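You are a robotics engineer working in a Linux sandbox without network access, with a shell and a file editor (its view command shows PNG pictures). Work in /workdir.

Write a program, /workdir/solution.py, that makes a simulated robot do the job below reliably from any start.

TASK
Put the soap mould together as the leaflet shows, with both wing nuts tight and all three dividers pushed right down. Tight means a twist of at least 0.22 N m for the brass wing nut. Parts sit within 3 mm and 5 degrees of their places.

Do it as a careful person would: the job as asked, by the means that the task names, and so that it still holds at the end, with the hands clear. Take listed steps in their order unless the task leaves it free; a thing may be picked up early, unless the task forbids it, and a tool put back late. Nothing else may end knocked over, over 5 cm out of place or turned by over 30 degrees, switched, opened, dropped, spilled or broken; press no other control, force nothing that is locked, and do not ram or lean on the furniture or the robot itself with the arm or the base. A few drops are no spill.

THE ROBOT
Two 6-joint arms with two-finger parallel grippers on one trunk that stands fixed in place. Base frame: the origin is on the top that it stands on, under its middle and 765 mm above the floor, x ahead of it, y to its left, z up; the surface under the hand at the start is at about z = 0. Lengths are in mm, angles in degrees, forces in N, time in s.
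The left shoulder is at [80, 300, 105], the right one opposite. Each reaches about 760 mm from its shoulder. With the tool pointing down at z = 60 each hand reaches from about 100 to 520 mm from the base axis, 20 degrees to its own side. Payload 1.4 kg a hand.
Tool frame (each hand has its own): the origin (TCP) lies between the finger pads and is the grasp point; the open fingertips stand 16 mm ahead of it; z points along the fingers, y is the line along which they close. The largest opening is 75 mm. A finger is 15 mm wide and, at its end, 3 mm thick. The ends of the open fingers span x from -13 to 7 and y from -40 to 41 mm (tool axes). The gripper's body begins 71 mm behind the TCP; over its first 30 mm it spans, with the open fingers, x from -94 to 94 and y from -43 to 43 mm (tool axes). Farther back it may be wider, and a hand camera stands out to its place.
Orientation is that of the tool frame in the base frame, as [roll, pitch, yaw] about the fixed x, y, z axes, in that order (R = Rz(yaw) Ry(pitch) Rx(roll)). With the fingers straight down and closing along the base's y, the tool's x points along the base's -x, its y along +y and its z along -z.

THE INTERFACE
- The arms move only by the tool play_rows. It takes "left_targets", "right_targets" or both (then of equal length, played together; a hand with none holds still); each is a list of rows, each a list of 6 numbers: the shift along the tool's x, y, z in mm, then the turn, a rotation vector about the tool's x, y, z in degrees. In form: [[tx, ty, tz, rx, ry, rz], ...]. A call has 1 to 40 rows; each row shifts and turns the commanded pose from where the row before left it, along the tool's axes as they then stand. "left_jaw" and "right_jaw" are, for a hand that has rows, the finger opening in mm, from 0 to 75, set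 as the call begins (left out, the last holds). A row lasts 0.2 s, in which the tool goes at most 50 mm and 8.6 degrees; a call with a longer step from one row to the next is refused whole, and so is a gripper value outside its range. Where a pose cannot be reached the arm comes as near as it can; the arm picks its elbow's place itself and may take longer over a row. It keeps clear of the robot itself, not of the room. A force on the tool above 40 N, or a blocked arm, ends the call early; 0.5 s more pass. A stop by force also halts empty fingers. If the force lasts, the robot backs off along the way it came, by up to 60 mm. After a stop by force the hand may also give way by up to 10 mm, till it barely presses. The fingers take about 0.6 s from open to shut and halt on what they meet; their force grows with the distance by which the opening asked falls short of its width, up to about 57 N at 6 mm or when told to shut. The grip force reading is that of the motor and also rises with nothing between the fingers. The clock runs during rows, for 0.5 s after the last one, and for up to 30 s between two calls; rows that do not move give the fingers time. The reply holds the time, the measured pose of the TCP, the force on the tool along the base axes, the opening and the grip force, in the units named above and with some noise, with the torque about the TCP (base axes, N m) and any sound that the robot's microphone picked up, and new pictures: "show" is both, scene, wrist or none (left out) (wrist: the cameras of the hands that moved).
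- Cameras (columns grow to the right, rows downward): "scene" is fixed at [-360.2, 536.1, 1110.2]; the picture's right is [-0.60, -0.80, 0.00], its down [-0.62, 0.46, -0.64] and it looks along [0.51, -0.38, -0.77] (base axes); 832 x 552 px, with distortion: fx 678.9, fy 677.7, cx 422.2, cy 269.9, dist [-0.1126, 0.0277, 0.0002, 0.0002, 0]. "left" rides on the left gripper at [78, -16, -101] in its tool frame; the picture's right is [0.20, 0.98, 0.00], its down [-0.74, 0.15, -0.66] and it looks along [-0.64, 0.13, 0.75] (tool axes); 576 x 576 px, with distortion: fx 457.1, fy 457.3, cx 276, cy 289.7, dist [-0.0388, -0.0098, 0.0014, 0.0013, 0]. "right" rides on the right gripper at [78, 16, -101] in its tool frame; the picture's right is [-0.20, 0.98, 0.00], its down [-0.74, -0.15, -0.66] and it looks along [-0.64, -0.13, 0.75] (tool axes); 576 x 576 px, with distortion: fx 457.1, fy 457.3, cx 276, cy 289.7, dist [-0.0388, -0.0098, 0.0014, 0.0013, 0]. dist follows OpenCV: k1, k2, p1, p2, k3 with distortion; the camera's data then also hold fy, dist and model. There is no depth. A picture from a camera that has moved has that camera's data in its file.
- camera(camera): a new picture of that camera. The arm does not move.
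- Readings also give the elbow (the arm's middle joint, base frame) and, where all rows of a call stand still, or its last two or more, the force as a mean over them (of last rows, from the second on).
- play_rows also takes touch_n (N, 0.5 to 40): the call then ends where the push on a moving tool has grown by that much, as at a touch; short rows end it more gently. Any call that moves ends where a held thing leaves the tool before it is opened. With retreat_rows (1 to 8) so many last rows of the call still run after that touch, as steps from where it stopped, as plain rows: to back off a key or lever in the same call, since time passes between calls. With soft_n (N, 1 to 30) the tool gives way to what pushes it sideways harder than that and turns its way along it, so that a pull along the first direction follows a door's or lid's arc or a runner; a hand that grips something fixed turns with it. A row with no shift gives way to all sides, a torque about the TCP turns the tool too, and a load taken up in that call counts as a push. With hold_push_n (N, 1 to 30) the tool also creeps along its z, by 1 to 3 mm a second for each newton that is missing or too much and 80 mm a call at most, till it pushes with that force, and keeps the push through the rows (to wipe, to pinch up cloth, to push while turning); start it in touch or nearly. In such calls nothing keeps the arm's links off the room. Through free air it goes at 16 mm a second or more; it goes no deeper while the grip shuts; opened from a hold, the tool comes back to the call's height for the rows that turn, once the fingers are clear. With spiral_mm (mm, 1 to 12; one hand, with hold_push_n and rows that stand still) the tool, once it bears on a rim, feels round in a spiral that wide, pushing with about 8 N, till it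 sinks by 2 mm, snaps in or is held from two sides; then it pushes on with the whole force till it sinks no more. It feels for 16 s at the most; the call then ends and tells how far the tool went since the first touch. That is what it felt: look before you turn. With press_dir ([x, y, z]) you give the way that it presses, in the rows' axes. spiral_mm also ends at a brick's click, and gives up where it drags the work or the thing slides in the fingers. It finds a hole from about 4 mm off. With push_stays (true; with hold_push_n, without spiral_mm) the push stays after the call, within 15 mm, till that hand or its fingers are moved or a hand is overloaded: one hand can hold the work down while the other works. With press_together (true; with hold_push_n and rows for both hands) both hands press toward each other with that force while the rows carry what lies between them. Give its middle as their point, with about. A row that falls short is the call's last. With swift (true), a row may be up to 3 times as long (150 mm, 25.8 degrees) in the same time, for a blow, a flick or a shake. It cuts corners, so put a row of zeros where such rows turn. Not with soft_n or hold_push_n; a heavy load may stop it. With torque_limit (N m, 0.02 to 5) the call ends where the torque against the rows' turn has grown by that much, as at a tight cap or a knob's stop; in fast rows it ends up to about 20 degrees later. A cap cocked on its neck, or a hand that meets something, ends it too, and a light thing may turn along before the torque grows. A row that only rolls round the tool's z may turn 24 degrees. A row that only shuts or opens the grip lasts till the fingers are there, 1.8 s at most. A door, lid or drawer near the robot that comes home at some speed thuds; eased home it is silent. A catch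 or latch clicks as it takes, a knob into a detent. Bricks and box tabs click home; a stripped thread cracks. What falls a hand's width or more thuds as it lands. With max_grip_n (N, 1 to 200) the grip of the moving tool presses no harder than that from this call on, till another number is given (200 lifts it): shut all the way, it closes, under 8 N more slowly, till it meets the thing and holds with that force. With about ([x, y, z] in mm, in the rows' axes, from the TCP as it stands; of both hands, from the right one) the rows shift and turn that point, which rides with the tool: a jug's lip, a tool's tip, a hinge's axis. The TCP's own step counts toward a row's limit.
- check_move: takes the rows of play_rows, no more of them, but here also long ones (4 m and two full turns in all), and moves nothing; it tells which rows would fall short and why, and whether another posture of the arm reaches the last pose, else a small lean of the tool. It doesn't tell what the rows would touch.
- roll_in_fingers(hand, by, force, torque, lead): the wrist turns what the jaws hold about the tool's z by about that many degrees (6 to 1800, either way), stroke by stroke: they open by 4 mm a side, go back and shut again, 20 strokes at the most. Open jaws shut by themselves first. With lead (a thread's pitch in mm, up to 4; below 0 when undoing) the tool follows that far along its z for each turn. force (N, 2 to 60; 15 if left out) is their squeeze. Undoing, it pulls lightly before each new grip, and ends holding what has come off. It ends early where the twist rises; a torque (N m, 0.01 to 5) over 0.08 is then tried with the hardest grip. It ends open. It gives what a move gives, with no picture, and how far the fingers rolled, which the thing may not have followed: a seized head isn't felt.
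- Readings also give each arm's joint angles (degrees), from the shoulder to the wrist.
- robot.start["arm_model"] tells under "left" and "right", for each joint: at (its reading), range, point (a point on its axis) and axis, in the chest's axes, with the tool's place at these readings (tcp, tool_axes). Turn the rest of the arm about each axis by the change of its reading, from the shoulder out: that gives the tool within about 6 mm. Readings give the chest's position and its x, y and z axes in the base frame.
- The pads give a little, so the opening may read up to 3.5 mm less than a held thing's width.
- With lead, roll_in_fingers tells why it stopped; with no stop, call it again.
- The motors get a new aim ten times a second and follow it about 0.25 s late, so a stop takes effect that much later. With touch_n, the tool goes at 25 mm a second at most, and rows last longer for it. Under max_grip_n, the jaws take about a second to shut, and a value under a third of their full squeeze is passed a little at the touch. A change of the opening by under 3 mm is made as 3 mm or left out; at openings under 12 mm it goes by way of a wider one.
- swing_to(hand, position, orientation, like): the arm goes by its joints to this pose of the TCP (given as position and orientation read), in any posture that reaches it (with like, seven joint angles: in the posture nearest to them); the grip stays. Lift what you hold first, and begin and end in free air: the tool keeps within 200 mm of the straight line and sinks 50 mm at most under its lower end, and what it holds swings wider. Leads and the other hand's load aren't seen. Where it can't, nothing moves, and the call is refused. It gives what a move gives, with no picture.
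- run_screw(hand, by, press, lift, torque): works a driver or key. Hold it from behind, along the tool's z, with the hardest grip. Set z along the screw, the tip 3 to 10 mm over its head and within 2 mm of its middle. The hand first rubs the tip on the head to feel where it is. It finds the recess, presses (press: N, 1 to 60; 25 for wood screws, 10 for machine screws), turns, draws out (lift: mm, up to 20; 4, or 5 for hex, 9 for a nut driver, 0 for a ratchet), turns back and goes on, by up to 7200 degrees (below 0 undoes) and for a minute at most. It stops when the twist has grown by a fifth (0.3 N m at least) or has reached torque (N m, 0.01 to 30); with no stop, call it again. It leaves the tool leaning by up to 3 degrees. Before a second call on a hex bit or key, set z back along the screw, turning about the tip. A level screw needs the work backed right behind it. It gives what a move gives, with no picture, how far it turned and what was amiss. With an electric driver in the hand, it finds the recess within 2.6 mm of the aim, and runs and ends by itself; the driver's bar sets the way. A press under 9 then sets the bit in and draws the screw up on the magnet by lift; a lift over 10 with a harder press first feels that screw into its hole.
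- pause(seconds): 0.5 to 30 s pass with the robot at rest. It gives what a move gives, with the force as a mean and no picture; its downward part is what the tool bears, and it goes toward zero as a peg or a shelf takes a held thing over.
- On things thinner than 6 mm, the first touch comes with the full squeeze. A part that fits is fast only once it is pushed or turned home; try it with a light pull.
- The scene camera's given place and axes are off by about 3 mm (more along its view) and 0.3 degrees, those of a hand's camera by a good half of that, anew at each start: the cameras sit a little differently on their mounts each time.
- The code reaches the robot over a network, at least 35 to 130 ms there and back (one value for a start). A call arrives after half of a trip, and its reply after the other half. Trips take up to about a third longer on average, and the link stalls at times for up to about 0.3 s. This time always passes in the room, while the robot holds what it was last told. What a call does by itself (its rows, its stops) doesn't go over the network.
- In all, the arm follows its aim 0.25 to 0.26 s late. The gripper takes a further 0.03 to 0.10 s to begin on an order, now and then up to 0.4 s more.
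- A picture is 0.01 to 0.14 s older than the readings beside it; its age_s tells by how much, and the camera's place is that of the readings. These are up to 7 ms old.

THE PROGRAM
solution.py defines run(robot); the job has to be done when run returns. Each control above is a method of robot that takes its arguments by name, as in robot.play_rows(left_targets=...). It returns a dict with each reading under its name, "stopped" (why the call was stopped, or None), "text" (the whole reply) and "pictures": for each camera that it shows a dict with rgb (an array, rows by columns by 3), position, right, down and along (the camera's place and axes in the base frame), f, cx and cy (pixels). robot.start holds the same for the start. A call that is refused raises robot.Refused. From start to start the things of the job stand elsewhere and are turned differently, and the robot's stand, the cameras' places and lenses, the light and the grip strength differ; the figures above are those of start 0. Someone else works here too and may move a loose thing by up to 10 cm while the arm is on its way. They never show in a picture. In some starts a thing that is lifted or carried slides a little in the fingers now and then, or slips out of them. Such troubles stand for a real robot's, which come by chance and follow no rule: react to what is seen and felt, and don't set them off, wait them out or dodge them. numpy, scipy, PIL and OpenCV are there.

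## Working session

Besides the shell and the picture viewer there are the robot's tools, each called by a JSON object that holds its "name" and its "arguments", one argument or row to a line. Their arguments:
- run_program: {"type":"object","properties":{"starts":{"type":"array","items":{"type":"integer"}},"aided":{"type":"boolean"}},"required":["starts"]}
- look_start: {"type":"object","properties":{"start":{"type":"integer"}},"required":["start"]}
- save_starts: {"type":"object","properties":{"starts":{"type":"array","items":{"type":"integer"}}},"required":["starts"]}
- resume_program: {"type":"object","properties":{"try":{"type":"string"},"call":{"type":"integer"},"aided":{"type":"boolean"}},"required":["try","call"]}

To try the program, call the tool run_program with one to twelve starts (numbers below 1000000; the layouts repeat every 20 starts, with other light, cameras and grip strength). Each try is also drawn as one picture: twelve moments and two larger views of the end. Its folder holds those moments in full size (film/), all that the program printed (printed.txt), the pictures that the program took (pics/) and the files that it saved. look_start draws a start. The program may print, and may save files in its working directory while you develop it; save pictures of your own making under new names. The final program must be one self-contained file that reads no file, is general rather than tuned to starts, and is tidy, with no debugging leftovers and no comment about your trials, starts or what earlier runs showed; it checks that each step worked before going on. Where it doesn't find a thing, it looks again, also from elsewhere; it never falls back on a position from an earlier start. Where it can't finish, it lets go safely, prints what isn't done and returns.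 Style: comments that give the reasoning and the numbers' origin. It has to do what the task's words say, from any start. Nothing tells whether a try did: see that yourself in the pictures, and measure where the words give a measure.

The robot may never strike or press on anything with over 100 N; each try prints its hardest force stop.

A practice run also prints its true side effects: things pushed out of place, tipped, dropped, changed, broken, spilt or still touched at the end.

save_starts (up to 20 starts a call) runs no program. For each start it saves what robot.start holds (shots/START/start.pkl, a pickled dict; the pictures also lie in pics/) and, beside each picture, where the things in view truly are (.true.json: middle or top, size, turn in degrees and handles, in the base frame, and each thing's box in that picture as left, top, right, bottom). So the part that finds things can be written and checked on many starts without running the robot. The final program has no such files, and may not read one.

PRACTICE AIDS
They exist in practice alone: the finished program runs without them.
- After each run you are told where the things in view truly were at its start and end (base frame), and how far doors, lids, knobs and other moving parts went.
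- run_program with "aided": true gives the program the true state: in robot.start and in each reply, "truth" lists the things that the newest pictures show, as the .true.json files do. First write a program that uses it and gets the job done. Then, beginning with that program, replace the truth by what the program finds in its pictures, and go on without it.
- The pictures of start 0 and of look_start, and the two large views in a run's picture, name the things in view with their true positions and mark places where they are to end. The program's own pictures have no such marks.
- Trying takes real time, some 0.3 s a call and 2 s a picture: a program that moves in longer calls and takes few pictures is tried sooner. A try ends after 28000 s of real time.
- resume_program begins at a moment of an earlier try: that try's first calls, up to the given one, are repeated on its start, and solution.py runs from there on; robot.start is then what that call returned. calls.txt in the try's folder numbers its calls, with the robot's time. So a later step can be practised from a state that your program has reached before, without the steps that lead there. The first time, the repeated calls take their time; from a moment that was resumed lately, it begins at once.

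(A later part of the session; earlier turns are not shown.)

```bash
cd /workdir && sed -n 282,525p src/80_job.py
```

```text
        for _ in range(2):
            arm, verdict = self.visit(body, body.middle(), unlike)
            if arm is None:
                return not body.suspect
            if verdict[body][1] > self.world.FITS + 0.07:
                return True
            unlike = [*unlike, arm.line_of_sight(body.middle())]
        return False

    def examine(self, body, place, patience=1):
        """Whether a lost thing turns up near a place; it gives up after `patience` looks that show nothing."""
        hunt, first, unlike, votes = Hunt(self.world, body), place, [], 0
        while patience and len(unlike) < 5:
            arm, _ = self.visit(body, place, unlike, votes > 0)
            if arm is None:
                break
            votes = hunt.add(arm.name, arm.picture, place)
            if votes > 1:
                body.known = True
                self.world.see(self.world.view(arm.name, arm.picture), [body])
                dev("found", body.kind, body.middle(), tilt_of(body.pose()))  # dev
                return True
            patience -= votes < 1
            place = body.middle() if votes > 0 else first
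            unlike.append(arm.line_of_sight(place))
        body.place(None, shift(*(first - body.shape.middle)), np.zeros(6))
        return False

    def haunts(self, body):
        """Where to look for a lost thing, and how patiently: where it was, where the overview hints, then all over."""
        last = body.middle() * (1, 1, 0) + (0, 0, 20)
        yield last, 2
        self.park()
        Hunt(self.world, body).add("scene", self.overview(), last)
        yield body.middle(), 2
        x, y = grid((130, 280, 430), np.arange(-450, 451, 150.0))
        for place in sorted(np.c_[x, y, 0 * x + 20], key=lambda place: norm(place - last)):
            yield place, 1
        yield last, 3

    def search(self, body):
        """Finds a thing anew."""
        body.known, body.seat, body.home = False, None, False
        if not any(self.examine(body, *haunt) for haunt in self.haunts(body)):
            raise Trouble(f"the {body.kind} is lost")
        if body.kind in GRASPS:
            self.note_seat(body)

    def note_seat(self, part):
        """If a part stands in one of its seats, it rides on the base from now on. Returns whether it does."""
        nut, short, divider = part.kind == "nut", part.kind == "short", part.kind in DIVIDERS
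        base, pose = self.world.base, part.pose()
        # Down in the mould a short divider's slot doesn't show; but upside down it couldn't have got there.
        if short and pose[2, 2] < 0:
            pose = pose @ part.shape.turned_over(X)
        # A divider is judged by its upper edge: the rest lies in shade, where it may seem to lean as it can't.
        mark = shift(*(part.shape.middle * (1, 1, 1 + divider)))
        most_aside, most_height, most_lean, most_swivel = SEATED[part.kind]
        for number, seats in enumerate(seats_of(part.kind)):
            seat, off = min(zip(seats, inverse(base.pose() @ seats @ mark) @ pose @ mark), key=lambda pair: abs(yaw_of(pair[1])))
            error = np.r_[off[:3, 3], 0, -off[2, 0] / RAD, yaw_of(off)]
            # The walls keep a short divider level, better than the pictures can tell.
            height = error[2] if short else proud(part, error)
            if norm(error[:2]) < most_aside and height < most_height and tilt_of(off) < most_lean and abs(error[5]) < most_swivel:
                # The pictures are good to about 1 mm; the oftener a divider was pressed, the likelier that is all it is.
                allowed = min(1.4 + 0.5 * self.presses[part], 3) if divider else 3
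                unpressed = part.kind == "long" and not self.presses[part]
                part.seat, part.home = number, height < allowed and abs(error[5]) < SQUARE and not (nut or unpressed)
                # Of the errors, it keeps those that its seat has the play for.
                kept = (0, 0, 1, 0, 0, 1) if nut or short else (1, 0.5, not part.home, 0, not part.home, 0)
                part.place(base, seat @ to_pose(error * kept), sigmas(0.4, 0.7, 1, 2) if nut or short else sigmas(0.4, 0.4, 0.3, 0.1))
                self.world.of("long")[0].fast |= short
                return True
        return False

    def review(self):
        """Makes sure of every thing that is missing or that a picture has cast doubt on.

        It goes round twice, for the looks at one thing may show that another has moved.
        """
        for body in self.world.bodies * 2:
            if body is not self.world.leaflet and body not in (self.left.load, self.right.load):
                doubtful = body.suspect and not body.fast
                if not body.known or (doubtful and (body.kind == "nut" or not self.confirm(body))):
                    self.search(body)
                body.suspect = False

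    def gainsays(self, arm, body):
        """Takes a picture. Returns whether the thing ought to show in it where it is thought to be, and doesn't."""
        shown, share = arm.snap([body])[body]
        body.suspect = shown > 2 and share < World.FITS
        return body.suspect

    def miss(self, part, hold, why):
        """Gives up a grip. If that happens twice running, the next one will be different."""
        part.suspect = True
        self.misses[part] += 1
        if self.misses[part] > 1:
            hold.arm.shun(hold.arm.limb.solve(part.pose() @ hold.grasp))
        raise Trouble(f"the {part.kind} {why}")

    def seize(self, part, hold, way, stages):
        """Brings the open hand in along a direction, looking from each of these distances, and shuts it on the part."""
        arm, terrain = hold.arm, hold.arm.terrain(without=part)
        for distance in (*stages, 0):
            if self.gainsays(arm, part):
                self.miss(part, hold, "isn't where it was")
            # The part may prove to lie a little lower or more aslant than the plan took it to.
            points = apply(part.pose() @ hold.grasp, hand_points(arm.side, hold.opening))
            dip = (terrain.under(points) + 1 - points[:, 2]).max().clip(0)
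            if dip > 5:
                self.miss(part, hold, "has shifted")
            grasp = shift(z=dip) @ part.pose() @ hold.grasp
            arm.go(shift(*(distance * way)) @ grasp, 1.5 if hold.press or not distance else None, step=8 if distance else 4)
        if hold.press:
            arm.move(arm.steps(shift(*(-hold.press * way)) @ grasp, 2))
        off = to_vector(inverse(part.pose() @ hold.grasp) @ arm.pose())
        arm.set_jaw(0)
        dev("gripped", off, arm.limb.opening, "tilt", tilt_of(arm.pose() @ DOWN), "sink", self.world.sinking(part), arm.limb.force[2])  # dev
        # The pads give, so the opening reads a little under the width.
        if abs(arm.limb.opening + 1.2 - hold.width) > 2.4 + hold.slack:
            self.miss(part, hold, f"holds the fingers {arm.limb.opening} mm apart")
        self.misses[part] = self.presses[part] = 0
        # The pads centre the part, and square it up if it has flat faces.
        flat = part.kind != "nut"
        off *= (1, 0, 1, 0, 1, 0) if flat else (1, 0, 1, 1, 1, 1)
        if isinstance(part.parent, Body):
            part.parent.loosen(sigmas(0.7, 0, 0, 0.3))
        part.place(arm.limb.tool, inverse(hold.grasp @ to_pose(off)), np.zeros(6))
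        part.loosen((1.2, 0.4, 1.2, 0.8 if hold.width < 50 else 2.5, 1.2, 0.8) if flat else (1.5, 0.4, 1.5, 4, 10, 4), shift())
        arm.load, arm.grip, part.seat, part.home = part, arm.limb.opening, None, False

    def gauge(self, arm, eye, slid):
        """Measures anew how a part sits in the hand, for it may have tipped, or slid by about that many mm.

        Returns False if the picture shows that it isn't anywhere near there.
        """
        part, pads = arm.load, shift(-2, 0, 10)
        before, doubt = part.relative(), np.array([slid, 0.1, slid, 0.2, 4, 0.2])
        part.loosen(doubt, pads)
        shown, share = eye.snap([part])[part]
        if shown < World.ENOUGH or share > World.FITS + 0.12:
            return True
        view = self.world.view(eye.name, eye.picture)
        tipped = arm.pose() @ pads @ turn(Y, np.arange(-30, 31, 5.0)) @ inverse(pads) @ before
        sunk = shift(z=-slid * np.array([2.5, 5, 7.5, 10])) @ arm.pose() @ before
        found = Hunt(self.world, part).choose(view, [*tipped, *sunk], 1.5 * doubt, arm.pose() @ pads)
        part.place(arm.limb.tool, inverse(arm.pose()) @ part.pose() if found else before, doubt + 0.5, pads)
        self.world.see(view, [part])
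        dev("  gauge", found, to_vector(inverse(before) @ part.relative()))  # dev
        return not part.suspect

    def check_load(self, arm):
        """Looks whether the part is still in the hand, and how."""
        if not self.gauge(arm, arm, 3):
            arm.load.known = False
            raise Trouble(f"the {arm.load.kind} has slid in the fingers")

    def grasp(self, part, hold):
        """Grips a part where it rests."""
        arm, grasp = hold.arm, part.pose() @ hold.grasp
        raised = shift(z=np.clip(self.world.sinking(part), 0, 3)) @ grasp
        (way,), (length,) = run_ins(arm, arm.terrain(without=part), part, raised[None], hold.opening)
        arm.set_jaw(hold.opening)
        try:
            arm.require(arm.limb.solve(grasp))
            arm.travel(arm.limb.solve(arm.clear_above(shift(*(length * way[:2]), LIFT) @ grasp)))
        except NoWay:
            arm.shun(arm.limb.solve(grasp))
            raise
        if part.kind == "nut":
            # Its height is known best from what it rests on; it may have rocked or rolled since it was seen.
            part.place(None, shift(z=np.clip(self.world.sinking(part), -4, 4)) @ part.pose(), sigmas(2, 0.7, 0, 2))
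            part.loosen((0, 0, 0, 10, 2, 4), part.pose() @ shift(z=9))
        self.seize(part, hold, way, [12] if way[2] > 0.95 else [length, min(length, 12)])

    def take(self, part, hold):
        """Picks a part up, and checks how it has come to sit in the hand."""
        arm, lift, seat = hold.arm, lift_of(self.world, part), None if part.seat is None else seat_of(part)
        self.grasp(part, hold)
        lifted = shift(z=lift) @ arm.pose()
        if seat is not None:
            self.unslot(Descent(arm, seat))
        arm.go(lifted, step=8)
        arm.rise_clear()
        self.check_load(arm)
        # If it has slid down in the fingers, it may not be clear yet.
        arm.rise_clear()

    def unslot(self, descent):
        """Draws a short divider just out of its slot. If the long one comes along, both go back while the ribs guide it."""
        long = self.world.of("long")[0]
        descent.move(GATES["short"][-1] + 4)
        if self.gainsays(descent.arm, long):
            descent.move(7)
            long.loosen(sigmas(1, 4, 1.5, 0.3))
            long.home = False
            self.leave_seated(descent, descent.arm)
            raise Trouble("the long divider clings to the short one")

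    def pass_over(self, carry):
        """Passes the load to the other hand."""
        giver, heir, hold = carry.hold.arm, carry.heir.arm, carry.heir
        part, away = giver.load, shift(z=-Meeting.AWAY)
        if not heir.parked():
            self.park()
        giver.travel(giver.limb.solve(carry.place @ inverse(part.relative())))
        self.check_load(giver)
        carry.hold.grasp = inverse(part.relative())
        if np.isinf(Meeting(part, carry.hold, hold).tightness(4.5)):
            raise Trouble(f"the {part.kind} has slid in the fingers")
        heir.travel(heir.limb.solve(part.pose() @ hold.grasp @ away), hold.opening)
        try:
            self.seize(part, hold, -heir.pose()[:3, 2], [35, 12])
            giver.load = None
        finally:
            leaver = giver if heir.load else heir
            leaver.set_jaw(min(giver.limb.opening + 1 + LEAVE_GAP, 75) if heir.load else hold.opening)
            leaver.go(leaver.pose() @ away, step=8)
        self.check_load(heir)

    def hover(self, arm, seat):
        """Brings the part over its seat. Returns the descent, and the hand to watch it: if it can, the other one."""
        part = arm.load
        descent = Descent(arm, seat)
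        entry = ENTRY[part.kind]
        arm.require(arm.limb.solve(descent.tool(0)))
        arm.travel(arm.limb.solve(descent.tool(entry + HOVER)))
        self.check_load(arm)
        target = descent.target()[:3, 3] + (0, 0, entry)
        # The hand's own camera looks along the pads, so the other one had best look across them.
        along = unit(np.cross(arm.pose()[:3, 1], UP))
        unlike = [arm.line_of_sight(target), unit(along - (0, 0, 0.7)), unit(-along - (0, 0, 0.7))]
        verdict = arm.other.look_at(target, [part, self.world.base], 200 if part.kind == "nut" else 240,
                                    unlike, [arm.limb.solve(descent.tool(0))])
        if self.world.base.suspect:
            raise Trouble("the base isn't where it was")
        if verdict and verdict[part][1] < World.FITS + 0.1:
            self.gauge(arm, arm.other, 3)
        dev("hover", descent.error(), "in hand", to_vector(part.relative()))  # dev
        return descent, arm.other if verdict else arm

    def insert(self, arm, seat):
        """Lowers the load into a seat. Where it lands on a rim instead, it is lifted a little and aimed anew."""
```

```bash
cd /workdir && cat src/60_arm.py
```

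```text
# ----------------------------------------------------------------------------
# Moving without touching anything
# ----------------------------------------------------------------------------

class Trouble(Exception):
    """A step didn't work out. The job looks again and retries, or gives up."""


class NoWay(Trouble):
    """A move was found to be impossible before it began."""


class Terrain:
    """A map of the heights of the known things. The hands always come from above, so it is enough."""

    CORNER, CELLS = np.array([-260.0, -760.0]), (1040, 1520)      # cells of 1 mm

    def __init__(self, bodies):
        pieces = [apply(b.pose(), p) for b in bodies for p in b.shape.pieces] + MAST[:1] + FOOT_PLATES
        self.heights = np.zeros(self.CELLS, np.float32)
        for piece in sorted(pieces, key=lambda p: p[:, 2].max()):
            outline = cv2.convexHull(np.rint((piece[:, :2] - self.CORNER)[:, ::-1] * 16).astype(np.int32))
            cv2.fillConvexPoly(self.heights, outline, float(piece[:, 2].max()), shift=4)
        self.widened = {0: self.heights}

    def under(self, points, margin=0):
        """The greatest height within margin of each point."""
        if margin not in self.widened:
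            self.widened[margin] = cv2.dilate(self.heights, np.ones((2 * margin + 1,) * 2, np.uint8))
        cells = np.fmin(np.fmax(points[..., :2] - self.CORNER + 0.5, 0), np.array(self.CELLS) - 1)
        i, j = np.moveaxis(cells.astype(int), -1, 0)
        return self.widened[margin][i, j]

    def hits(self, points, margin, above=None):
        """Whether any of the points comes within margin of a thing's side, or within `above` of its top."""
        return (points[..., 2] < self.under(points, margin) + (margin if above is None else above)).any(-1)


def outline_points(pieces, step):
    """Corners of the pieces, and points along their edges."""
    ends = np.array([e[:2] for p in pieces for e in hull_edges(ConvexHull(p))])
    points = [np.linspace(a, b, int(norm(b - a) / step) + 2) for a, b in ends]
    return np.unique(np.vstack(points).round(1), axis=0)


# The pads' front edge stands at x = 7, says the brief: a little ahead of the finger that the camera sees.
FINGER_POINTS = np.vstack([outline_points(FINGER[:3], 7), outline_points(FINGER[3:], 14), box([7], (0.3, 3), (16, 8, 0))])
PALM_POINTS = np.vstack([box(np.linspace(-94, 8, 6), np.linspace(-45, 45, 5), [-69]), outline_points(PALM[1:], 60)])
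CAMERA_POINTS = {side: outline_points(camera_pieces(side), 25) for side in (1, -1)}


def hand_points(side, opening):
    """Points on the outline of a hand and its camera (tool axes)."""
    finger = FINGER_POINTS + (0, opening / 2, 0)
    return np.vstack([finger, finger * (1, -1, 1), PALM_POINTS, CAMERA_POINTS[side]])


def hand_balls(side, tool, opening, load=()):
    """Balls that cover a hand, its camera, and the points of what it holds (tool axes)."""
    y = opening / 2 + 8
    balls = [(-44, 0, -170, 45), (-44, 0, -115, 42), (85, -16 * side, -110, 33), (30, 0, -123, 25)]
    balls += [(x, s * (y + dy), z, r) for s in (-1, 1)
              for x, dy, z, r in ((-4, -5, 3, 17), (-18, 0, -26, 28), (-15, 6, -65, 30), (-65, 6, -68, 33))]
    balls = np.array(balls + [(*point, 12) for point in load])
    return apply(tool, balls[:, :3]), balls[:, 3]


def gap_between(these, those):
    """The least room between two sets of balls, each given as centres and radii."""
    (a, radii), (b, others) = these, those
    squares = (a * a).sum(-1)[..., None] + (b * b).sum(-1)[..., None, :] - 2 * a @ np.swapaxes(b, -1, -2)
    return (np.sqrt(np.abs(squares)) - radii[:, None] - others).min((-1, -2))


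MAST_BALLS = (np.vstack([np.linspace((0, 0, 60), (-162, 0, 545), 12), [(-125, 0, 625)]]), np.r_[48, [32] * 11, 115])


class Arm:
    """Moves one arm. All poses given to it are true ones; it turns them into the robot's own readings."""

    PARKED = np.array([-5.0, 2, 78, 75, 90, 0])     # high over its own board, with the hand drawn in
    NOTHING = np.array([[0, 0, -60.0]])             # a point between the fingers stands for no load

    def __init__(self, robot, world, name):
        self.robot, self.world, self.name = robot, world, name
        self.limb, self.side = world.limbs[name], world.limbs[name].side
        self.other = None
        self.aim = self.limb.read       # where the present command would bring the free arm to rest, as read
        self.jaw = self.limb.opening
        self.load, self.grip = None, 0.0    # what it holds, and the opening at which it took that
        self.imagined = None
        self.refused = np.zeros((0, 6))     # postures that lately didn't work out
        self.barred = np.zeros((0, 6))      # postures that the robot never allows
        self.random = np.random.default_rng(1)

    def pose(self):
        return self.limb.tool.pose()

    def play(self, aims, jaw=None, lag=30, **options):
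        """Plays rows through these poses (as read), and tells why it was stopped, if it was.

        lag is how far (mm) the soft arm may stay behind without anything being amiss.
        """
        if jaw is not None and jaw != self.jaw:
            self.jaw = options[self.name + "_jaw"] = float(np.clip(jaw, 0, 75))
        if apart(self.aim, aims[0])[1] > 8.4:       # a row may turn by 8.6 degrees at most
            aims = [between(self.aim, aims[0], 0.5), *aims]
        aims = np.array(aims)
        for i in range(0, len(aims), 40):
            some = aims[i:i + 40]
            rows = to_vector(inverse(np.concatenate([[self.aim], some[:-1]])) @ some)
            reply = self.robot.play_rows(**{self.name + "_targets": rows.tolist()}, **options)
            for limb in self.world.limbs.values():
                limb.note(reply)
            lacking = re.findall(r"short by ([\d.]+) mm", str([reply[key] for key in reply if "out of reach" in key]))
            short = not reply["stopped"] and (any(float(mm) > 1 for mm in lacking) or apart(some[-1], self.limb.read)[0] > lag)
            # A call that ends early leaves the command where the tool is.
            self.aim = self.limb.read if reply["stopped"] or short else some[-1]
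            self.check_grip()
            self.other.check_grip()
            if short:
                self.shun(solve_joints(self.side, some[-1]))
                raise Trouble(f"the {self.name} arm fell short")
            if reply["stopped"]:
                return reply["stopped"]
        return None

    def move(self, aims, jaw=None, **options):
        """The same where no stop is to be expected."""
        stopped = self.play(aims, jaw, **options)
        if stopped:
            raise Trouble(f"the {self.name} arm was stopped: {stopped}")

    def check_grip(self):
        """The thinnest part holds the fingers 3 mm apart, so they close by more than half of that if it slips out."""
        part, opening = self.load, self.limb.opening
        if part and opening < self.grip - 1.8:
            if opening > 1.5:
                self.grip, part.known = opening, False
                raise Trouble(f"the {part.kind} twisted in the fingers")
            part.place(None, part.pose(), np.zeros(6))
            part.known, self.load = False, None
            raise Trouble(f"the {part.kind} slipped from the fingers")

    def as_read(self, poses):
        """What the robot will read when the tool truly is at these poses."""
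        q = self.limb.solve(poses)
        if (joint_margin(q) < -0.5).any():
            raise NoWay(f"the {self.name} arm can't reach there")
        return chain(self.side, q)[-1]

    def steps(self, goal, step=25.0, angle=6.0):
        """Poses on the straight way from the present aim to a true pose."""
        goal = self.as_read(goal)
        distance, turned = apart(self.aim, goal)
        count = int(max(distance / step, turned / angle)) + 1
        return between(self.aim, goal, np.arange(1, count + 1) / count)

    def learn_rest(self):
        """In free air: friction leaves the arm about 1 mm off at random, sag more steadily; take half of it in."""
        distance, turned = apart(self.aim, self.limb.read)
        self.aim = between(self.aim, self.limb.read, 0.5 if distance < 3 and turned < 1 else 0.85)

    def go(self, goal, within=None, step=15.0):
        """Goes straight to a pose; with `within`, it tries until it is that near (mm) or rests on something."""
        before = self.limb.force[2]
        for _ in range(4 if within else 1):
            self.move(self.steps(goal, step))
            # Friction alone changes the reading by up to 6 N.
            if self.limb.force[2] > max(before, 0) + 8:
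                break
            self.learn_rest()
            distance, turned = apart(goal, self.pose())
            if within is None or (distance < within and turned < within / 2):
                break

    def bear_down(self):
        """Presses straight down, with nearly the 40 N that would end a call, till nothing gives; then it eases off.

        A push fit takes up to 25 N, and the joints' friction adds to the reading. The arm gives 1 mm for 1 to 3 N.
        """
        for _ in range(20):
            height, deeper = self.pose()[2, 3], np.clip((36 - self.limb.force[2]) / 3, 1.5, 7)
            dev("   press", self.pose()[:3, 3], self.limb.force, deeper)  # dev
            if self.play(shift(z=np.linspace(0, -deeper, 4)[1:]) @ self.aim, lag=70) or norm(self.limb.force) > 37:
                break
            if self.limb.force[2] > 32 and height - self.pose()[2, 3] < 0.4 * deeper:
                break
        dev("   pressed", self.pose()[:3, 3], self.limb.force)  # dev
        self.play(self.steps(shift(z=-2) @ self.pose(), 4))

    def set_jaw(self, opening):
        self.play([self.aim], opening)

    @contextlib.contextmanager
    def holding(self, points):
        """For planning: reckons with these points in the hand (tool axes), or with None as an empty hand."""
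        self.imagined = self.NOTHING if points is None else points
        try:
            yield
        finally:
            self.imagined = None

    def load_points(self, count):
        """Up to that many points of what the hand holds (tool axes)."""
        points = self.imagined
        if points is None:
            points = apply(self.load.relative(), self.load.shape.points) if self.load else self.NOTHING
        return points[::len(points) // count + 1]

    def balls(self, q, opening=None):
        """Balls that cover the links, and balls that cover the hand with its load."""
        frames = self.limb.frames(q)
        opening = max(self.limb.opening, self.jaw) if opening is None else opening
        return arm_balls(frames), hand_balls(self.side, frames[-1], opening, self.load_points(24))

    def own_gap(self, q, opening=None):
        """The room that the hand has from its own arm (but for the last links), and either from the camera's mast."""
        (centres, radii), hand = self.balls(q, opening)
        return np.minimum.reduce([gap_between(hand, (centres[..., :-5, :], radii[:-5])),
                                  gap_between(hand, MAST_BALLS), gap_between((centres, radii), MAST_BALLS)])

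    def load_gap(self, q):
        """The same for the thing in the hand, which the robot doesn't know of."""
        frames, points = self.limb.frames(q), self.load_points(24)
        (centres, radii), load = arm_balls(frames), (apply(frames[-1], points), np.full(len(points), 8.0))
        return np.minimum(gap_between(load, (centres[..., :-5, :], radii[:-5])), gap_between(load, MAST_BALLS))

    def link_gap(self, q, terrain):
        """The room under the links; the wrist's motor comes lowest."""
        centres, radii = arm_balls(self.limb.frames(q))
        return np.min([(centres[..., 6:, 2] - share * radii[6:] - terrain.under(centres[..., 6:, :], reach)).min(-1)
                       for share, reach in ((1, 22), (0.7, 45))], 0)

    def shun(self, q):
        self.refused = np.vstack([self.refused, np.nan_to_num(q)])

    def shuns(self, q):
        """Whether postures are like one that didn't work out."""
        return (np.abs(q[..., None, :] - np.vstack([self.refused, self.barred])).max(-1) < 7).any(-1)

    def gap_to_other(self, q, posture=None, opening=None):
        """The room between this arm and the other one, as that stands or in a given posture."""
        others = self.other.balls(self.other.limb.joints.q if posture is None else posture)
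        return np.minimum.reduce([gap_between(a, b) for a in self.balls(q, opening) for b in others])

    def crowding(self, q, terrain, opening, alone=False):
        """For postures: 0 with ample room, 1 where it gets close to something, 2 where it may touch.

        With `alone`, the other arm is taken to be parked, for it can be sent away.
        """
        points = apply(self.limb.frames(q)[-1], np.vstack([hand_points(self.side, opening), self.load_points(250)]))
        gap = np.minimum.reduce([4 + 0.7 * self.own_gap(q, opening), self.load_gap(q), self.link_gap(q, terrain),
                                 self.gap_to_other(q, self.PARKED if alone else None) - 8])
        return np.where(terrain.hits(points, 5) | (gap < 4), 2, terrain.hits(points, 18) | (gap < 20))

    def terrain(self, without=None):
        carried = (self.load, self.other.load, without)
        return Terrain([b for b in self.world.known() if b not in carried])

    def along(self, corners, step, angle):
        """Postures along straight joint moves through the corners, at most that far apart."""
        path = [corners[0]]
        for a, b in zip(corners, corners[1:]):
            tools = chain(self.side, np.linspace(a, b, 9))[-1]
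            distances, angles = apart(tools[:-1], tools[1:])
            count = int(8 * max(distances.max() / step, angles.max() / angle)) + 1
            path += list(np.linspace(a, b, count + 1)[1:])

    def route(self, goal, opening):
        """The shortest of some ways to a posture, with room to spare; the detours lift the hand at either end."""
        start, terrain = self.limb.joints.q, self.terrain()

        def lifted(q, degrees, joints):
            return np.clip(q + degrees * np.array([0, *joints, 0, 0]), LOWER + 3, UPPER - 3)

        # By the shoulder, or by the elbow, which also takes the hand away from the upper arm.
        lifts = [(-1, 0, 1), (-1, 0, 0), (0, -1, 0.5)]
        ways = [[start, goal]]
        ways += [[start, lifted(start, a, joints), lifted(goal, b, joints), goal]
                 for a, b in ((5, 5), (12, 12), (0, 14), (14, 0), (22, 22), (34, 34)) for joints in lifts]
        plain = len(ways)
        for joints in lifts * 17:
            a, b, c = self.random.uniform(0, 30, 3)
            middle = lifted((start + goal) / 2 + self.random.normal(0, (15, 8, 15, 15, 15, 30)), c + 10, joints)
            ways.append([start, lifted(start + self.random.normal(0, 2, 6), a, joints), middle, lifted(goal, b, joints), goal])
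        best, refusals = (np.inf, None), 0
        for number, corners in enumerate(ways):
            path = self.along(corners, 9, 3)
            if len(path) >= best[0] or (number >= plain and best[1] is not None):
                continue
            crowding = self.crowding(path, terrain, opening)
            # It may have to begin in a tight spot, so the first steps are only made costly.
            cost = len(path) + 8 * (crowding ** 2).sum()
            shunned = self.shuns(path)
            if cost < best[0] and not (crowding[3:] == 2).any() and not (shunned[1:] > shunned[:-1]).any():
                if self.objection(path):
                    refusals += 1
                else:
                    best = (cost, corners)
                if refusals > 6:
                    break
        return best[1]

    def objection(self, path):
        """Asks the robot about the way through these postures. Returns why it would fall short, or an empty text."""
        aims = chain(self.side, path[np.linspace(0, len(path) - 1, min(len(path), 40)).astype(int)])[-1]
        rows = to_vector(inverse(np.concatenate([[self.aim], aims[:-1]])) @ aims)
        return self.robot.check_move(**{self.name + "_targets": rows.tolist()})["text"].partition("fall short")[2]

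    def require(self, q):
        """Makes sure that the arm can take a posture at all, and sends the other arm out of the way."""
        if joint_margin(q) < 0:
            raise NoWay(f"the {self.name} arm can't reach there")
        way = np.linspace(self.limb.joints.q, q, 13)[1:]
        if self.gap_to_other(way).min() < 30 and not self.other.load and not np.array_equal(q, self.PARKED):
            with contextlib.suppress(NoWay):
                self.other.park()
        if self.own_gap(q) < 35 and "no clear posture" in self.objection(way):
            self.barred = np.vstack([self.barred, q])
            raise NoWay(f"the {self.name} arm would come too near the robot")

    def travel(self, q, jaw=None):
        """Goes to a posture by a free way."""
        self.require(q)
        opening = self.limb.opening if self.load else max(self.limb.opening, self.jaw if jaw is None else jaw)
        corners = self.route(q, opening)
        if corners is None and not (self.other.parked() or self.other.load or np.array_equal(q, self.PARKED)):
            self.other.park()
            corners = self.route(q, opening)
        if corners is None:
            self.shun(q)
            raise NoWay(f"the {self.name} arm finds no free way")
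        # Well under the rows' limits: gentle enough that the soft arm stays on its path.
        path = self.along(corners, 28, 7)
        # A stop takes effect 0.25 s late, so the hand sinks among the things at no more than 12 mm a row.
        heights = chain(self.side, path)[-1][:, 2, 3]
        rows = np.where(heights[1:] < 170, np.ceil(-np.diff(heights) / 12).clip(1), 1).astype(int)
        path = np.vstack([np.linspace(a, b, count + 1)[1:] for a, b, count in zip(path, path[1:], rows)])
        self.move(chain(self.side, path)[-1], jaw)
        self.learn_rest()

    def parked(self):
        return np.abs(self.limb.joints.q - self.PARKED).max() < 4

    def park(self):
        if not self.parked():
            self.refused = self.refused[np.abs(self.refused - self.PARKED).max(1) > 7]
            self.travel(self.PARKED)

    def clear_above(self, pose):
        """That pose, raised as far as it takes for the hand and its load to be clear of all things."""
        points = np.vstack([hand_points(self.side, self.limb.opening), self.load_points(250)])
        poses = shift(z=np.arange(0, 101, 5.0)) @ pose
        return poses[np.argmin([*self.terrain().hits(apply(poses[:-1], points), 6), False])]

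    def rise_clear(self):
        """Rises until the hand and its load are clear, with 10 mm to spare for the arm's sag."""
        with contextlib.suppress(NoWay):
            for _ in range(5):
                lack = (self.clear_above(self.pose()) - self.pose())[2, 3]
                if lack:
                    self.go(shift(z=min(lack + 10, 25)) @ self.pose(), step=7)

    def snap(self, watch=()):
        """Takes a picture with this hand's camera and corrects the estimate by it."""
        self.picture = self.robot.camera(camera=self.name)["pictures"][self.name]
        return self.world.see(self.world.view(self.name, self.picture), watch)

    def viewpoint(self, target, bodies=(), distance=220.0, unlike=(), keep_off=()):
        """A posture from which the camera sees the bodies well, with the target point between the open fingers.

        It differs from the ways of looking in `unlike`, and leaves the other arm room for the postures keep_off.
        """
        yaw, pitch, far = grid(np.arange(-180, 180, 15.0), (-15, 0, 12, 25, 40, 55), distance * np.array([0.85, 1, 1.2, 1.45]))
        turns, mount = turn(Z, yaw) @ turn(Y, -pitch) @ DOWN, self.limb.camera.relative()
        # 12 degrees off the camera's axis, away from the gripper's body.
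        ahead = apply(mount, far[:, None] * unit(np.array([0, -0.22, 1])))
        tools = shift(*(target - (turns[:, :3, :3] @ ahead[..., None])[..., 0]).T) @ turns
        q = self.limb.solve(tools)
        good = np.flatnonzero((joint_margin(q) > 4) & ~self.shuns(q))
        good = good[self.crowding(q[good], self.terrain(), 75, alone=not keep_off and not self.other.load) == 0]
        for posture in keep_off:
            good = good[self.gap_to_other(q[good], posture, 75) > 25]
        if not len(good):
            return None
        tools, q, far = tools[good], q[good], far[good]
        ways = unit(target - (tools @ mount)[:, :3, 3])
        merit = (distance / np.maximum(far, distance)) ** 1.5 * np.exp(-norm(q - self.limb.joints.q, axis=1) / 500)
        for way in unlike:
            merit *= 1 - 0.9 * np.exp(-(norm(ways - way, axis=1) / 0.5) ** 2)
        if not bodies:
            return q[np.argmax(merit * ways[:, 2] ** 2)]
        best, known, lens = (0, None), self.world.known(), self.limb.lens
        for _ in range(14):
            i = np.argmax(merit)
            camera = tools[i] @ mount
            lens.block(*robot_outline(self.limb, self.other.limb, camera, tools[i], 75))
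            c = Contour(lens, camera, bodies, known)
            # What counts is the body that shows least, and then the first one.
            shown = np.bincount(c.owner, c.weights, len(bodies))
            best = max(best, (merit[i] * shown[0] * min(shown.min(), 40), q[i]), key=lambda b: b[0])
            merit = np.where(norm(ways - ways[i], axis=1) < 0.25, 0, merit)
            if not merit.any():
                break
        return best[1]

    def look_at(self, target, bodies, distance, unlike=(), keep_off=()):
        """Takes a picture from such a viewpoint, watching the first body. Returns the verdicts, or None if it can't."""
        for _ in range(3):
            q = self.viewpoint(target, bodies, distance, unlike, keep_off)
            if q is None:
                break
            try:
                self.travel(q, 75)
            except NoWay:
                dev("  no way to a viewpoint", self.name, q)  # dev
                continue
            return self.snap(bodies[:1])
        return None

    def line_of_sight(self, target):
        return unit(target - self.limb.camera.pose()[:3, 3])
```

```bash
cd /workdir && cat dev/t43.py dev/t54.py dev/x40.py dev/x42.py dev/hooks.py; cat dev/fake.py | head -80; python3 dev/build.py dev && time OPENBLAS_NUM_THREADS=1 python3 dev/fake.py 13,18 2>&1 | tail -30
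```

```text
import os; os.environ.setdefault('OPENBLAS_NUM_THREADS','1')
exec(open('/workdir/dev/sim0.py').read())
def dev(*a): pass
for s in map(int,sys.argv[1].split(',')):
    o=[]
    for kind in ('side','end','long','short'):
        w,arms=setup(s,kind)
        for a in arms: a.limb.joints.q=Arm.PARKED
        parts=w.of(kind)
        for n in ((1,0) if kind=='short' else range(len(parts))):
            t=time.time(); cs=[(Plan(arms,w,p,seats_of(kind)[n]).from_rest(),p) for p in parts if p.seat is None]
            c,p=min(cs,key=lambda c:c[0].cost); g=c.hold.grasp
            tips=apply(g,FINGER_POINTS)[:,2].min()
            o.append('%s%s c%.0f w%.0f d%.0f l%.0f%s'%(c.hold.arm.name[0].upper(),kind[:2],c.cost,c.hold.width,p.shape.corners[:,2].max()-tips,tilt_of(g@DOWN),'' if c.seat is not None else '>' if c.heir else '_'))
            p.place(w.base,seats_of(kind)[n][0],np.zeros(6)); p.seat=n
    print(s,' | '.join(o),flush=True)
import os; os.environ.setdefault('OPENBLAS_NUM_THREADS','1')
exec(open('/workdir/dev/sim0.py').read())
RESUME=''
exec(open('/workdir/dev/hooks.py').read()); _D['dir']='/tmp'
job,_,extra=_load(open('/workdir/runs/041_start41/state_375_nut.pkl','rb').read(),None)
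w=job.world; part=[p for p in w.of('nut') if p.seat is None][0]; r=np.random.default_rng(int(sys.argv[1]))
for a in job.arms: a.refused=a.refused[:0]; a.barred=a.barred[:0]
if sys.argv[1]=='0':
  for k in range(2):
    plan,carry=job.choose('nut',1); t=time.time(); arm,first,way=plan.push(job.left.random); print(arm.name,to_vector(first),way,first[:3,2],arm.own_gap(arm.limb.solve(first),10),time.time()-t)
for x in map(int,sys.argv[2].split(',')):
    o=[]
    for y in range(-390,-149,40):
        lay(w,part,(x,y),r.uniform(0,360),117)
        if part.middle()[2]>25: o.append('-'.ljust(14)); continue
        plan=Plan(job.arms,w,part,seats_of('nut')[1]); here=part.pose()[None]
        take=min((awkwardness(arm,plan.terrain,here,g,TAKE_GAP,[shift(z=40)@here])[0]+g.costs).min() for arm,g in plan.options)
        if take<24: o.append(('G%.0f'%take).ljust(14)); continue
        arm,first,way=plan.push(job.left.random)
        o.append((('g' if np.isfinite(take) else '')+('X' if not arm else '%s(%.0f,%.0f)'%(arm.name[0].upper(),*way[:2]))).ljust(14))
    print(x,''.join(o),flush=True)
# chaos: lets sides and dividers fall once, at a random point of their first carry
_move = Arm.move
_C = {}
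def _chaos(self, aims, jaw=None, **o):
    if 'rng' not in _C:
        _C['rng'] = r = np.random.default_rng(int(self.robot.start['pictures']['scene']['rgb'].sum()) + SEED)
        _C['todo'] = [k for k, p in KINDS if r.random() < p]; dev('CHAOS', _C['todo'])
    if self.load and self.load.kind in _C['todo'] and traceback.extract_stack(limit=2)[0].name == 'travel':
        _C['todo'].remove(self.load.kind); k = max(1, int(len(aims) * _C['rng'].uniform(0.05, 0.9)))
        _move(self, aims[:k], jaw, **o)
        self.robot.play_rows(**{self.name + '_targets': [[0] * 6], self.name + '_jaw': self.limb.opening + 8})
        self.robot.play_rows(**{self.name + '_targets': [[0] * 6], self.name + '_jaw': 0})
        dev('TROUBLE', 'the DROP', self.load.kind, k, len(aims))
        return _move(self, [self.aim])
    return _move(self, aims, jaw, **o)
Arm.move = _chaos
SEED, KINDS = 0, (('side', .45), ('long', .5), ('short', .9))
# forces one push of each nut before it is picked
_choose = Job.choose; _PUSHED = []
def _forced(self, kind, number):
    plan, carry = _choose(self, kind, number)
    if kind == 'nut' and plan.part not in _PUSHED and abs(self.world.base.middle()[0] - 318) + abs(self.world.base.middle()[1] - 53) > 9:
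        _PUSHED.append(plan.part); self.misses[plan.part] = 4
    return plan, carry
Job.choose = _forced

# ---- development hooks (not part of the final program) ----
import pickle, io, base64, zlib, time, traceback, os
np.set_printoptions(precision=2, suppress=True, linewidth=200)
COUNT_CHECKS = True
_D = dict(calls=0, t=0.0, log=[], replies=[], n=0, truth=None, dir='.', t0=time.time())
def dev(*a):
    def f(x):
        if isinstance(x, (float, np.floating)): return '%.2f' % x
        if isinstance(x, tuple): return '(' + ' '.join(map(f, x)) + ')'
        if isinstance(x, np.ndarray) and x.ndim == 1: return '[' + ' '.join('%.1f' % v for v in x) + ']'
        return str(x)
    with open(_D['dir'] + '/log.txt', 'a') as o: o.write('%d %.0fs ' % (_D['calls'], _D['t']) + ' '.join(map(f, a)) + '\n')
class _Spy:
    def __init__(self, robot): self.r = robot; self.start = robot.start; self.Refused = robot.Refused
    def __getattr__(self, name):
        def call(**kw):
            r = getattr(self.r, name)(**kw)
            if name == 'check_move' and not COUNT_CHECKS: return r
            _D['calls'] += 1; _D['t'] = r.get('time_s', _D['t'])
            if r.get('truth'): _watch(r); _D['truth'] = r['truth']
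            s = dict(r); s['pictures'] = {k: {a: b for a, b in p.items() if a != 'rgb'} for k, p in (r.get('pictures') or {}).items()}
            _D['replies'].append((_D['calls'], name, kw, s))
            if r.get('stopped'): dev('STOPPED', r['stopped'])
            if name == 'play_rows':
                for k in r:
                    if not k.startswith(('left', 'right', 'chest', 'stopped', 'text', 'time_s', 'truth', 'pictures', 'stops so')): dev('KEY', k, r[k])
            return r
        return call
class _P(pickle.Pickler):
    def persistent_id(self, o):
        if isinstance(o, _Spy): return ('robot',)
        if isinstance(o, type) and globals().get(o.__name__) is o and o is not Rotation: return ('class', o.__name__)
        if isinstance(o, Shape):
            for k, v in SHAPES.items():
                if v is o: return ('shape', k)
        if isinstance(o, np.ndarray) and o.size > 200000: return ('big', o.shape, str(o.dtype))
class _U(pickle.Unpickler):
    robot = None
    def persistent_load(self, p):
        if p[0] == 'robot': return self.robot
        if p[0] == 'class': return globals()[p[1]]
        if p[0] == 'shape': return SHAPES[p[1]]
        return np.zeros(p[1], p[2])
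def _load(data, robot):
    u = _U(io.BytesIO(zlib.decompress(data))); u.robot = robot; return u.load()
def checkpoint(job, label, **extra):
    b = io.BytesIO(); _P(b).dump((job, _D['calls'], extra))
    open(_D['dir'] + '/state_%d_%s.pkl' % (_D['calls'], label.replace(' ', '_')), 'wb').write(zlib.compress(b.getvalue()))
    dev('CHECKPOINT', label, 'real %.0fs' % (time.time() - _D['t0']))
def _overlay(w, view):
    im = view.rgb[..., ::-1].copy()
    c = Contour(view, view.camera.pose(), w.known(), w.known()); a = agreement(*view.match(c.pixels, c.bins), 1.5)
    for u, k in zip(c.pixels, a): cv2.circle(im, tuple(map(int, np.round(u * 16))), 11, (255, 0, 255) if k < .4 else (0, 255, 0), -1, cv2.LINE_AA, 4)
    return im
_see = World.see
def _see_logged(self, view, watch=(), **kw):
    name = [n for n, l in self.limbs.items() if l.camera is view.camera] or ['scene']
    T0 = view.camera.pose()
    v = _see(self, view, watch, **kw)
    dev('    see', name[0], '%.1f/%.2f' % apart(T0, view.camera.pose()), ' '.join('%s%s:%.0f/%.2f' % ('*' * (b in watch), b.kind[:2], *x) for b, x in v.items() if x[0] > 8 or b in watch))
    cv2.imwrite(_D['dir'] + '/o%04d_%s.jpg' % (_D['calls'], name[0]), _overlay(self, view), [1, 85])
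    return v
World.see = _see_logged
def run(robot):
    spy = _Spy(robot)
    try:
        if RESUME:
            job, _D['calls'], extra = _load(base64.b64decode(RESUME), spy)
            _D['first'] = _D['calls']; Job.survey = lambda self: None
            for a in job.arms: a.__dict__.setdefault('barred', np.zeros((0, 6)))
            job.__dict__.setdefault('misses', collections.Counter()); job.__dict__.setdefault('jams', collections.Counter()); job.__dict__.setdefault('presses', collections.Counter())
            for b in job.world.bodies: b.__dict__.setdefault('home', b.seat is not None)
        else:
            s = dict(robot.start); pickle.dump(s, open(_D['dir'] + '/start.pkl', 'wb'))
            job, extra = Job(spy), {}
        if 'experiment' in globals(): experiment(job, **extra)
        else: job.run()
    except Exception:
        dev(traceback.format_exc()); print(traceback.format_exc()[-120:])
    finally:
        pickle.dump(_D['replies'], open(_D['dir'] + '/replies.pkl', 'wb'))
        dev('END real %.0fs' % (time.time() - _D['t0']))
def _true(name):
    return [x for x in _D['truth'] or [] if x['name'].endswith(name)]
def _watch(r):
    old = _D['truth'] or []
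    for x in r['truth']:
        same = [o for o in old if o['name'] == x['name']]
        if not same or len(same) < sum(o['name'] == x['name'] for o in r['truth']): continue
        o = min(same, key=lambda o: norm(np.subtract(o['centre'], x['centre'])))
        hand = min(norm(np.subtract(x['centre'], r.get(h + '_position', (0, 0, 999)))) for h in ('left', 'right'))
        if norm(np.subtract(o['centre'], x['centre'])) > 4 and hand > 65: dev('MOVED', x['name'], o['centre'], o['yaw'], '->', x['centre'], x['yaw'], x['tilt'])
Job.PATIENCE = 1750
# fake.py start [drop kind tilt y]: the whole job on a kinematic stand-in, to catch plain errors
import os; os.environ.setdefault('OPENBLAS_NUM_THREADS','1')
exec(open('/workdir/dev/sim0.py').read())
def dev(*a):
    if a[0] in('TROUBLE','tight') or os.environ.get('V') and a[0].strip() not in('move','stroke','lower'): print(R.n,*[x.round(1) if isinstance(x,np.ndarray) else x for x in a],flush=True)
class R:
    n=0; width={'left':0,'right':0}; turned=0; seq=''
    class Refused(Exception): pass
    def __init__(s,k):
        s.start=pickle.load(open(f'/workdir/shots/{k}/start.pkl','rb')); s.r=dict(s.start,stopped=None); s.T={}
    def play_rows(s,**kw):
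        R.n+=1; s.r['stopped']=None
        for h in('left','right'):
            if h+'_targets' not in kw: continue
            T=s.T.get(h,job.world.limbs[h].read); rows=np.array(kw[h+'_targets']); k=3 if kw.get('swift') else 1
            assert len(rows)<=40 and norm(rows[:,:3],axis=1).max()<=50*k and norm(rows[:,3:],axis=1).max()<=8.6*k,(rows,k)
            for r in rows: T=T@to_pose(r)
            s.T[h]=T; s.r[h+'_position']=T[:3,3]; s.r[h+'_orientation']=Rotation.from_matrix(T[:3,:3]).as_euler('xyz',degrees=True)
            if h+'_jaw' in kw: s.r[h+'_opening']=kw[h+'_jaw'] or R.width[h]-1
            if 'torque_limit' in kw: R.turned+=1
            s.r[h+'_wrist_torque']=[0,0,0.5 if R.turned%5==0 else 0]
            if 'torque_limit' in kw and R.turned%5 in (0,4): s.r['stopped']='torque'
        return s.r
    def check_move(s,**kw): R.n+=1; return {'text':''}
    def camera(s,camera): R.n+=1; return {'pictures':s.start['pictures']}
    def pause(s,**kw): return s.r
class V:
    def __init__(s,*a): pass
World.view=lambda s,*a:V()
def _see(s,view,watch=()):
    for b in watch:
        if b.parent is s.base and not b.home and not b.fast:
            S=np.concatenate(seats_of(b.kind)); b.place(s.base,S[np.argmin(sum(apart(S,b.relative())))],np.zeros(6))
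    return {b:(np.float64(50),np.float64(.7)) for b in s.known()}
World.see=_see
TRUE={}
def _add(s,name,p,near): s.body.place(None,TRUE[s.body],np.zeros(6)); s.views.append(0); return len(s.views)
Hunt.add=_add
_seize,_down,_hover,_run=Job.seize,Job.set_down,Job.hover,Screwing.run
def seize(s,part,hold,*a): R.width[hold.arm.name]=hold.width; R.seq+=' %s%s%.0f'%(hold.arm.name[0].upper(),part.kind[:2],hold.width); return _seize(s,part,hold,*a)
def down(s,arm,place):
    part=arm.load; _down(s,arm,place); m=apply(place,part.shape.middle[None])[0]
    t=tilt_of(place); lay(s.world,part,m[:2],yaw_of(place),0 if t<45 and part.kind in('nut','side','end') else np.sign(place[2,1]+1e-9)*90); TRUE[part]=part.pose()
DROP=sys.argv[2:]
def hover(s,arm,seat):
    r=_hover(s,arm,seat); part=arm.load
    if DROP and DROP[1]==part.kind:
        mode,_,tilt,y=DROP; DROP.clear(); keep=part.parent,part.local; B=s.world.base.pose()
        lay(s.world,part,apply(B,np.array([[0,float(y),0]]))[0,:2],yaw_of(B)+3,float(tilt)); TRUE[part]=part.pose(); part.place(*keep,np.zeros(6))
        s.robot.r[arm.name+'_opening']=0 if mode=='drop' else 2
    return r

def srun(s): s.note(s.state()[0],3); R.width[s.arm.name]=45.4; s.nut.fast=True; return _run(s)
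Job.seize,Job.set_down,Job.hover,Screwing.run=seize,down,hover,srun
for k in map(int,sys.argv[1].split(',')):
    t=time.time(); R.n=0; R.seq=''; DROP[:]=sys.argv[2:]; job=Job(R(k)); w,_=setup(k,'side',90)
    for a,b in zip(job.world.bodies,w.bodies):
        if b.parent is None: a.place(None,b.pose(),np.zeros(6))
        a.known=a.kind!='nut'; TRUE[a]=b.pose()
    job.surveyed=True; Job.survey=lambda s:s.park()
    job.park(); job.run(); print(k,'calls',R.n,'open',job.open_steps(),R.seq,'%.0fs'%(time.time()-t),flush=True)
2974 lines
332 tight 0.02 (np.float64(-6.000000000000441), np.float64(0.6041666666666572)) [256. 128.   0.   0.   0.  91.]
445 tight 0.02 (np.float64(49.0000000000006), np.float64(0.65625)) [256. 128.   0.   0.   0.  91.]
The mould is together.
13 calls 644 open []  Lsi12 Lsi12 Ren30 Ren30 Len30 Rnu45 Rnu45 Rnu45 Lnu18 Llo4 Rsh4 Lsh4 Rsh4 44s
294 tight 0.02 (np.float64(103.9999999999998), np.float64(0.5)) [305.  80.   0.   0.   0.  83.]
429 tight 0.02 (np.float64(39.0), np.float64(0.1354166666666572)) [305.  80.   0.   0.   0.  83.]
The mould is together.
18 calls 595 open []  Lsi12 Lsi12 Ren30 Ren30 Len30 Lnu45 Rnu45 Lnu45 Llo4 Rsh4 Rsh4 28s
real	1m12.808s
user	1m10.515s
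sys	0m1.581s
```

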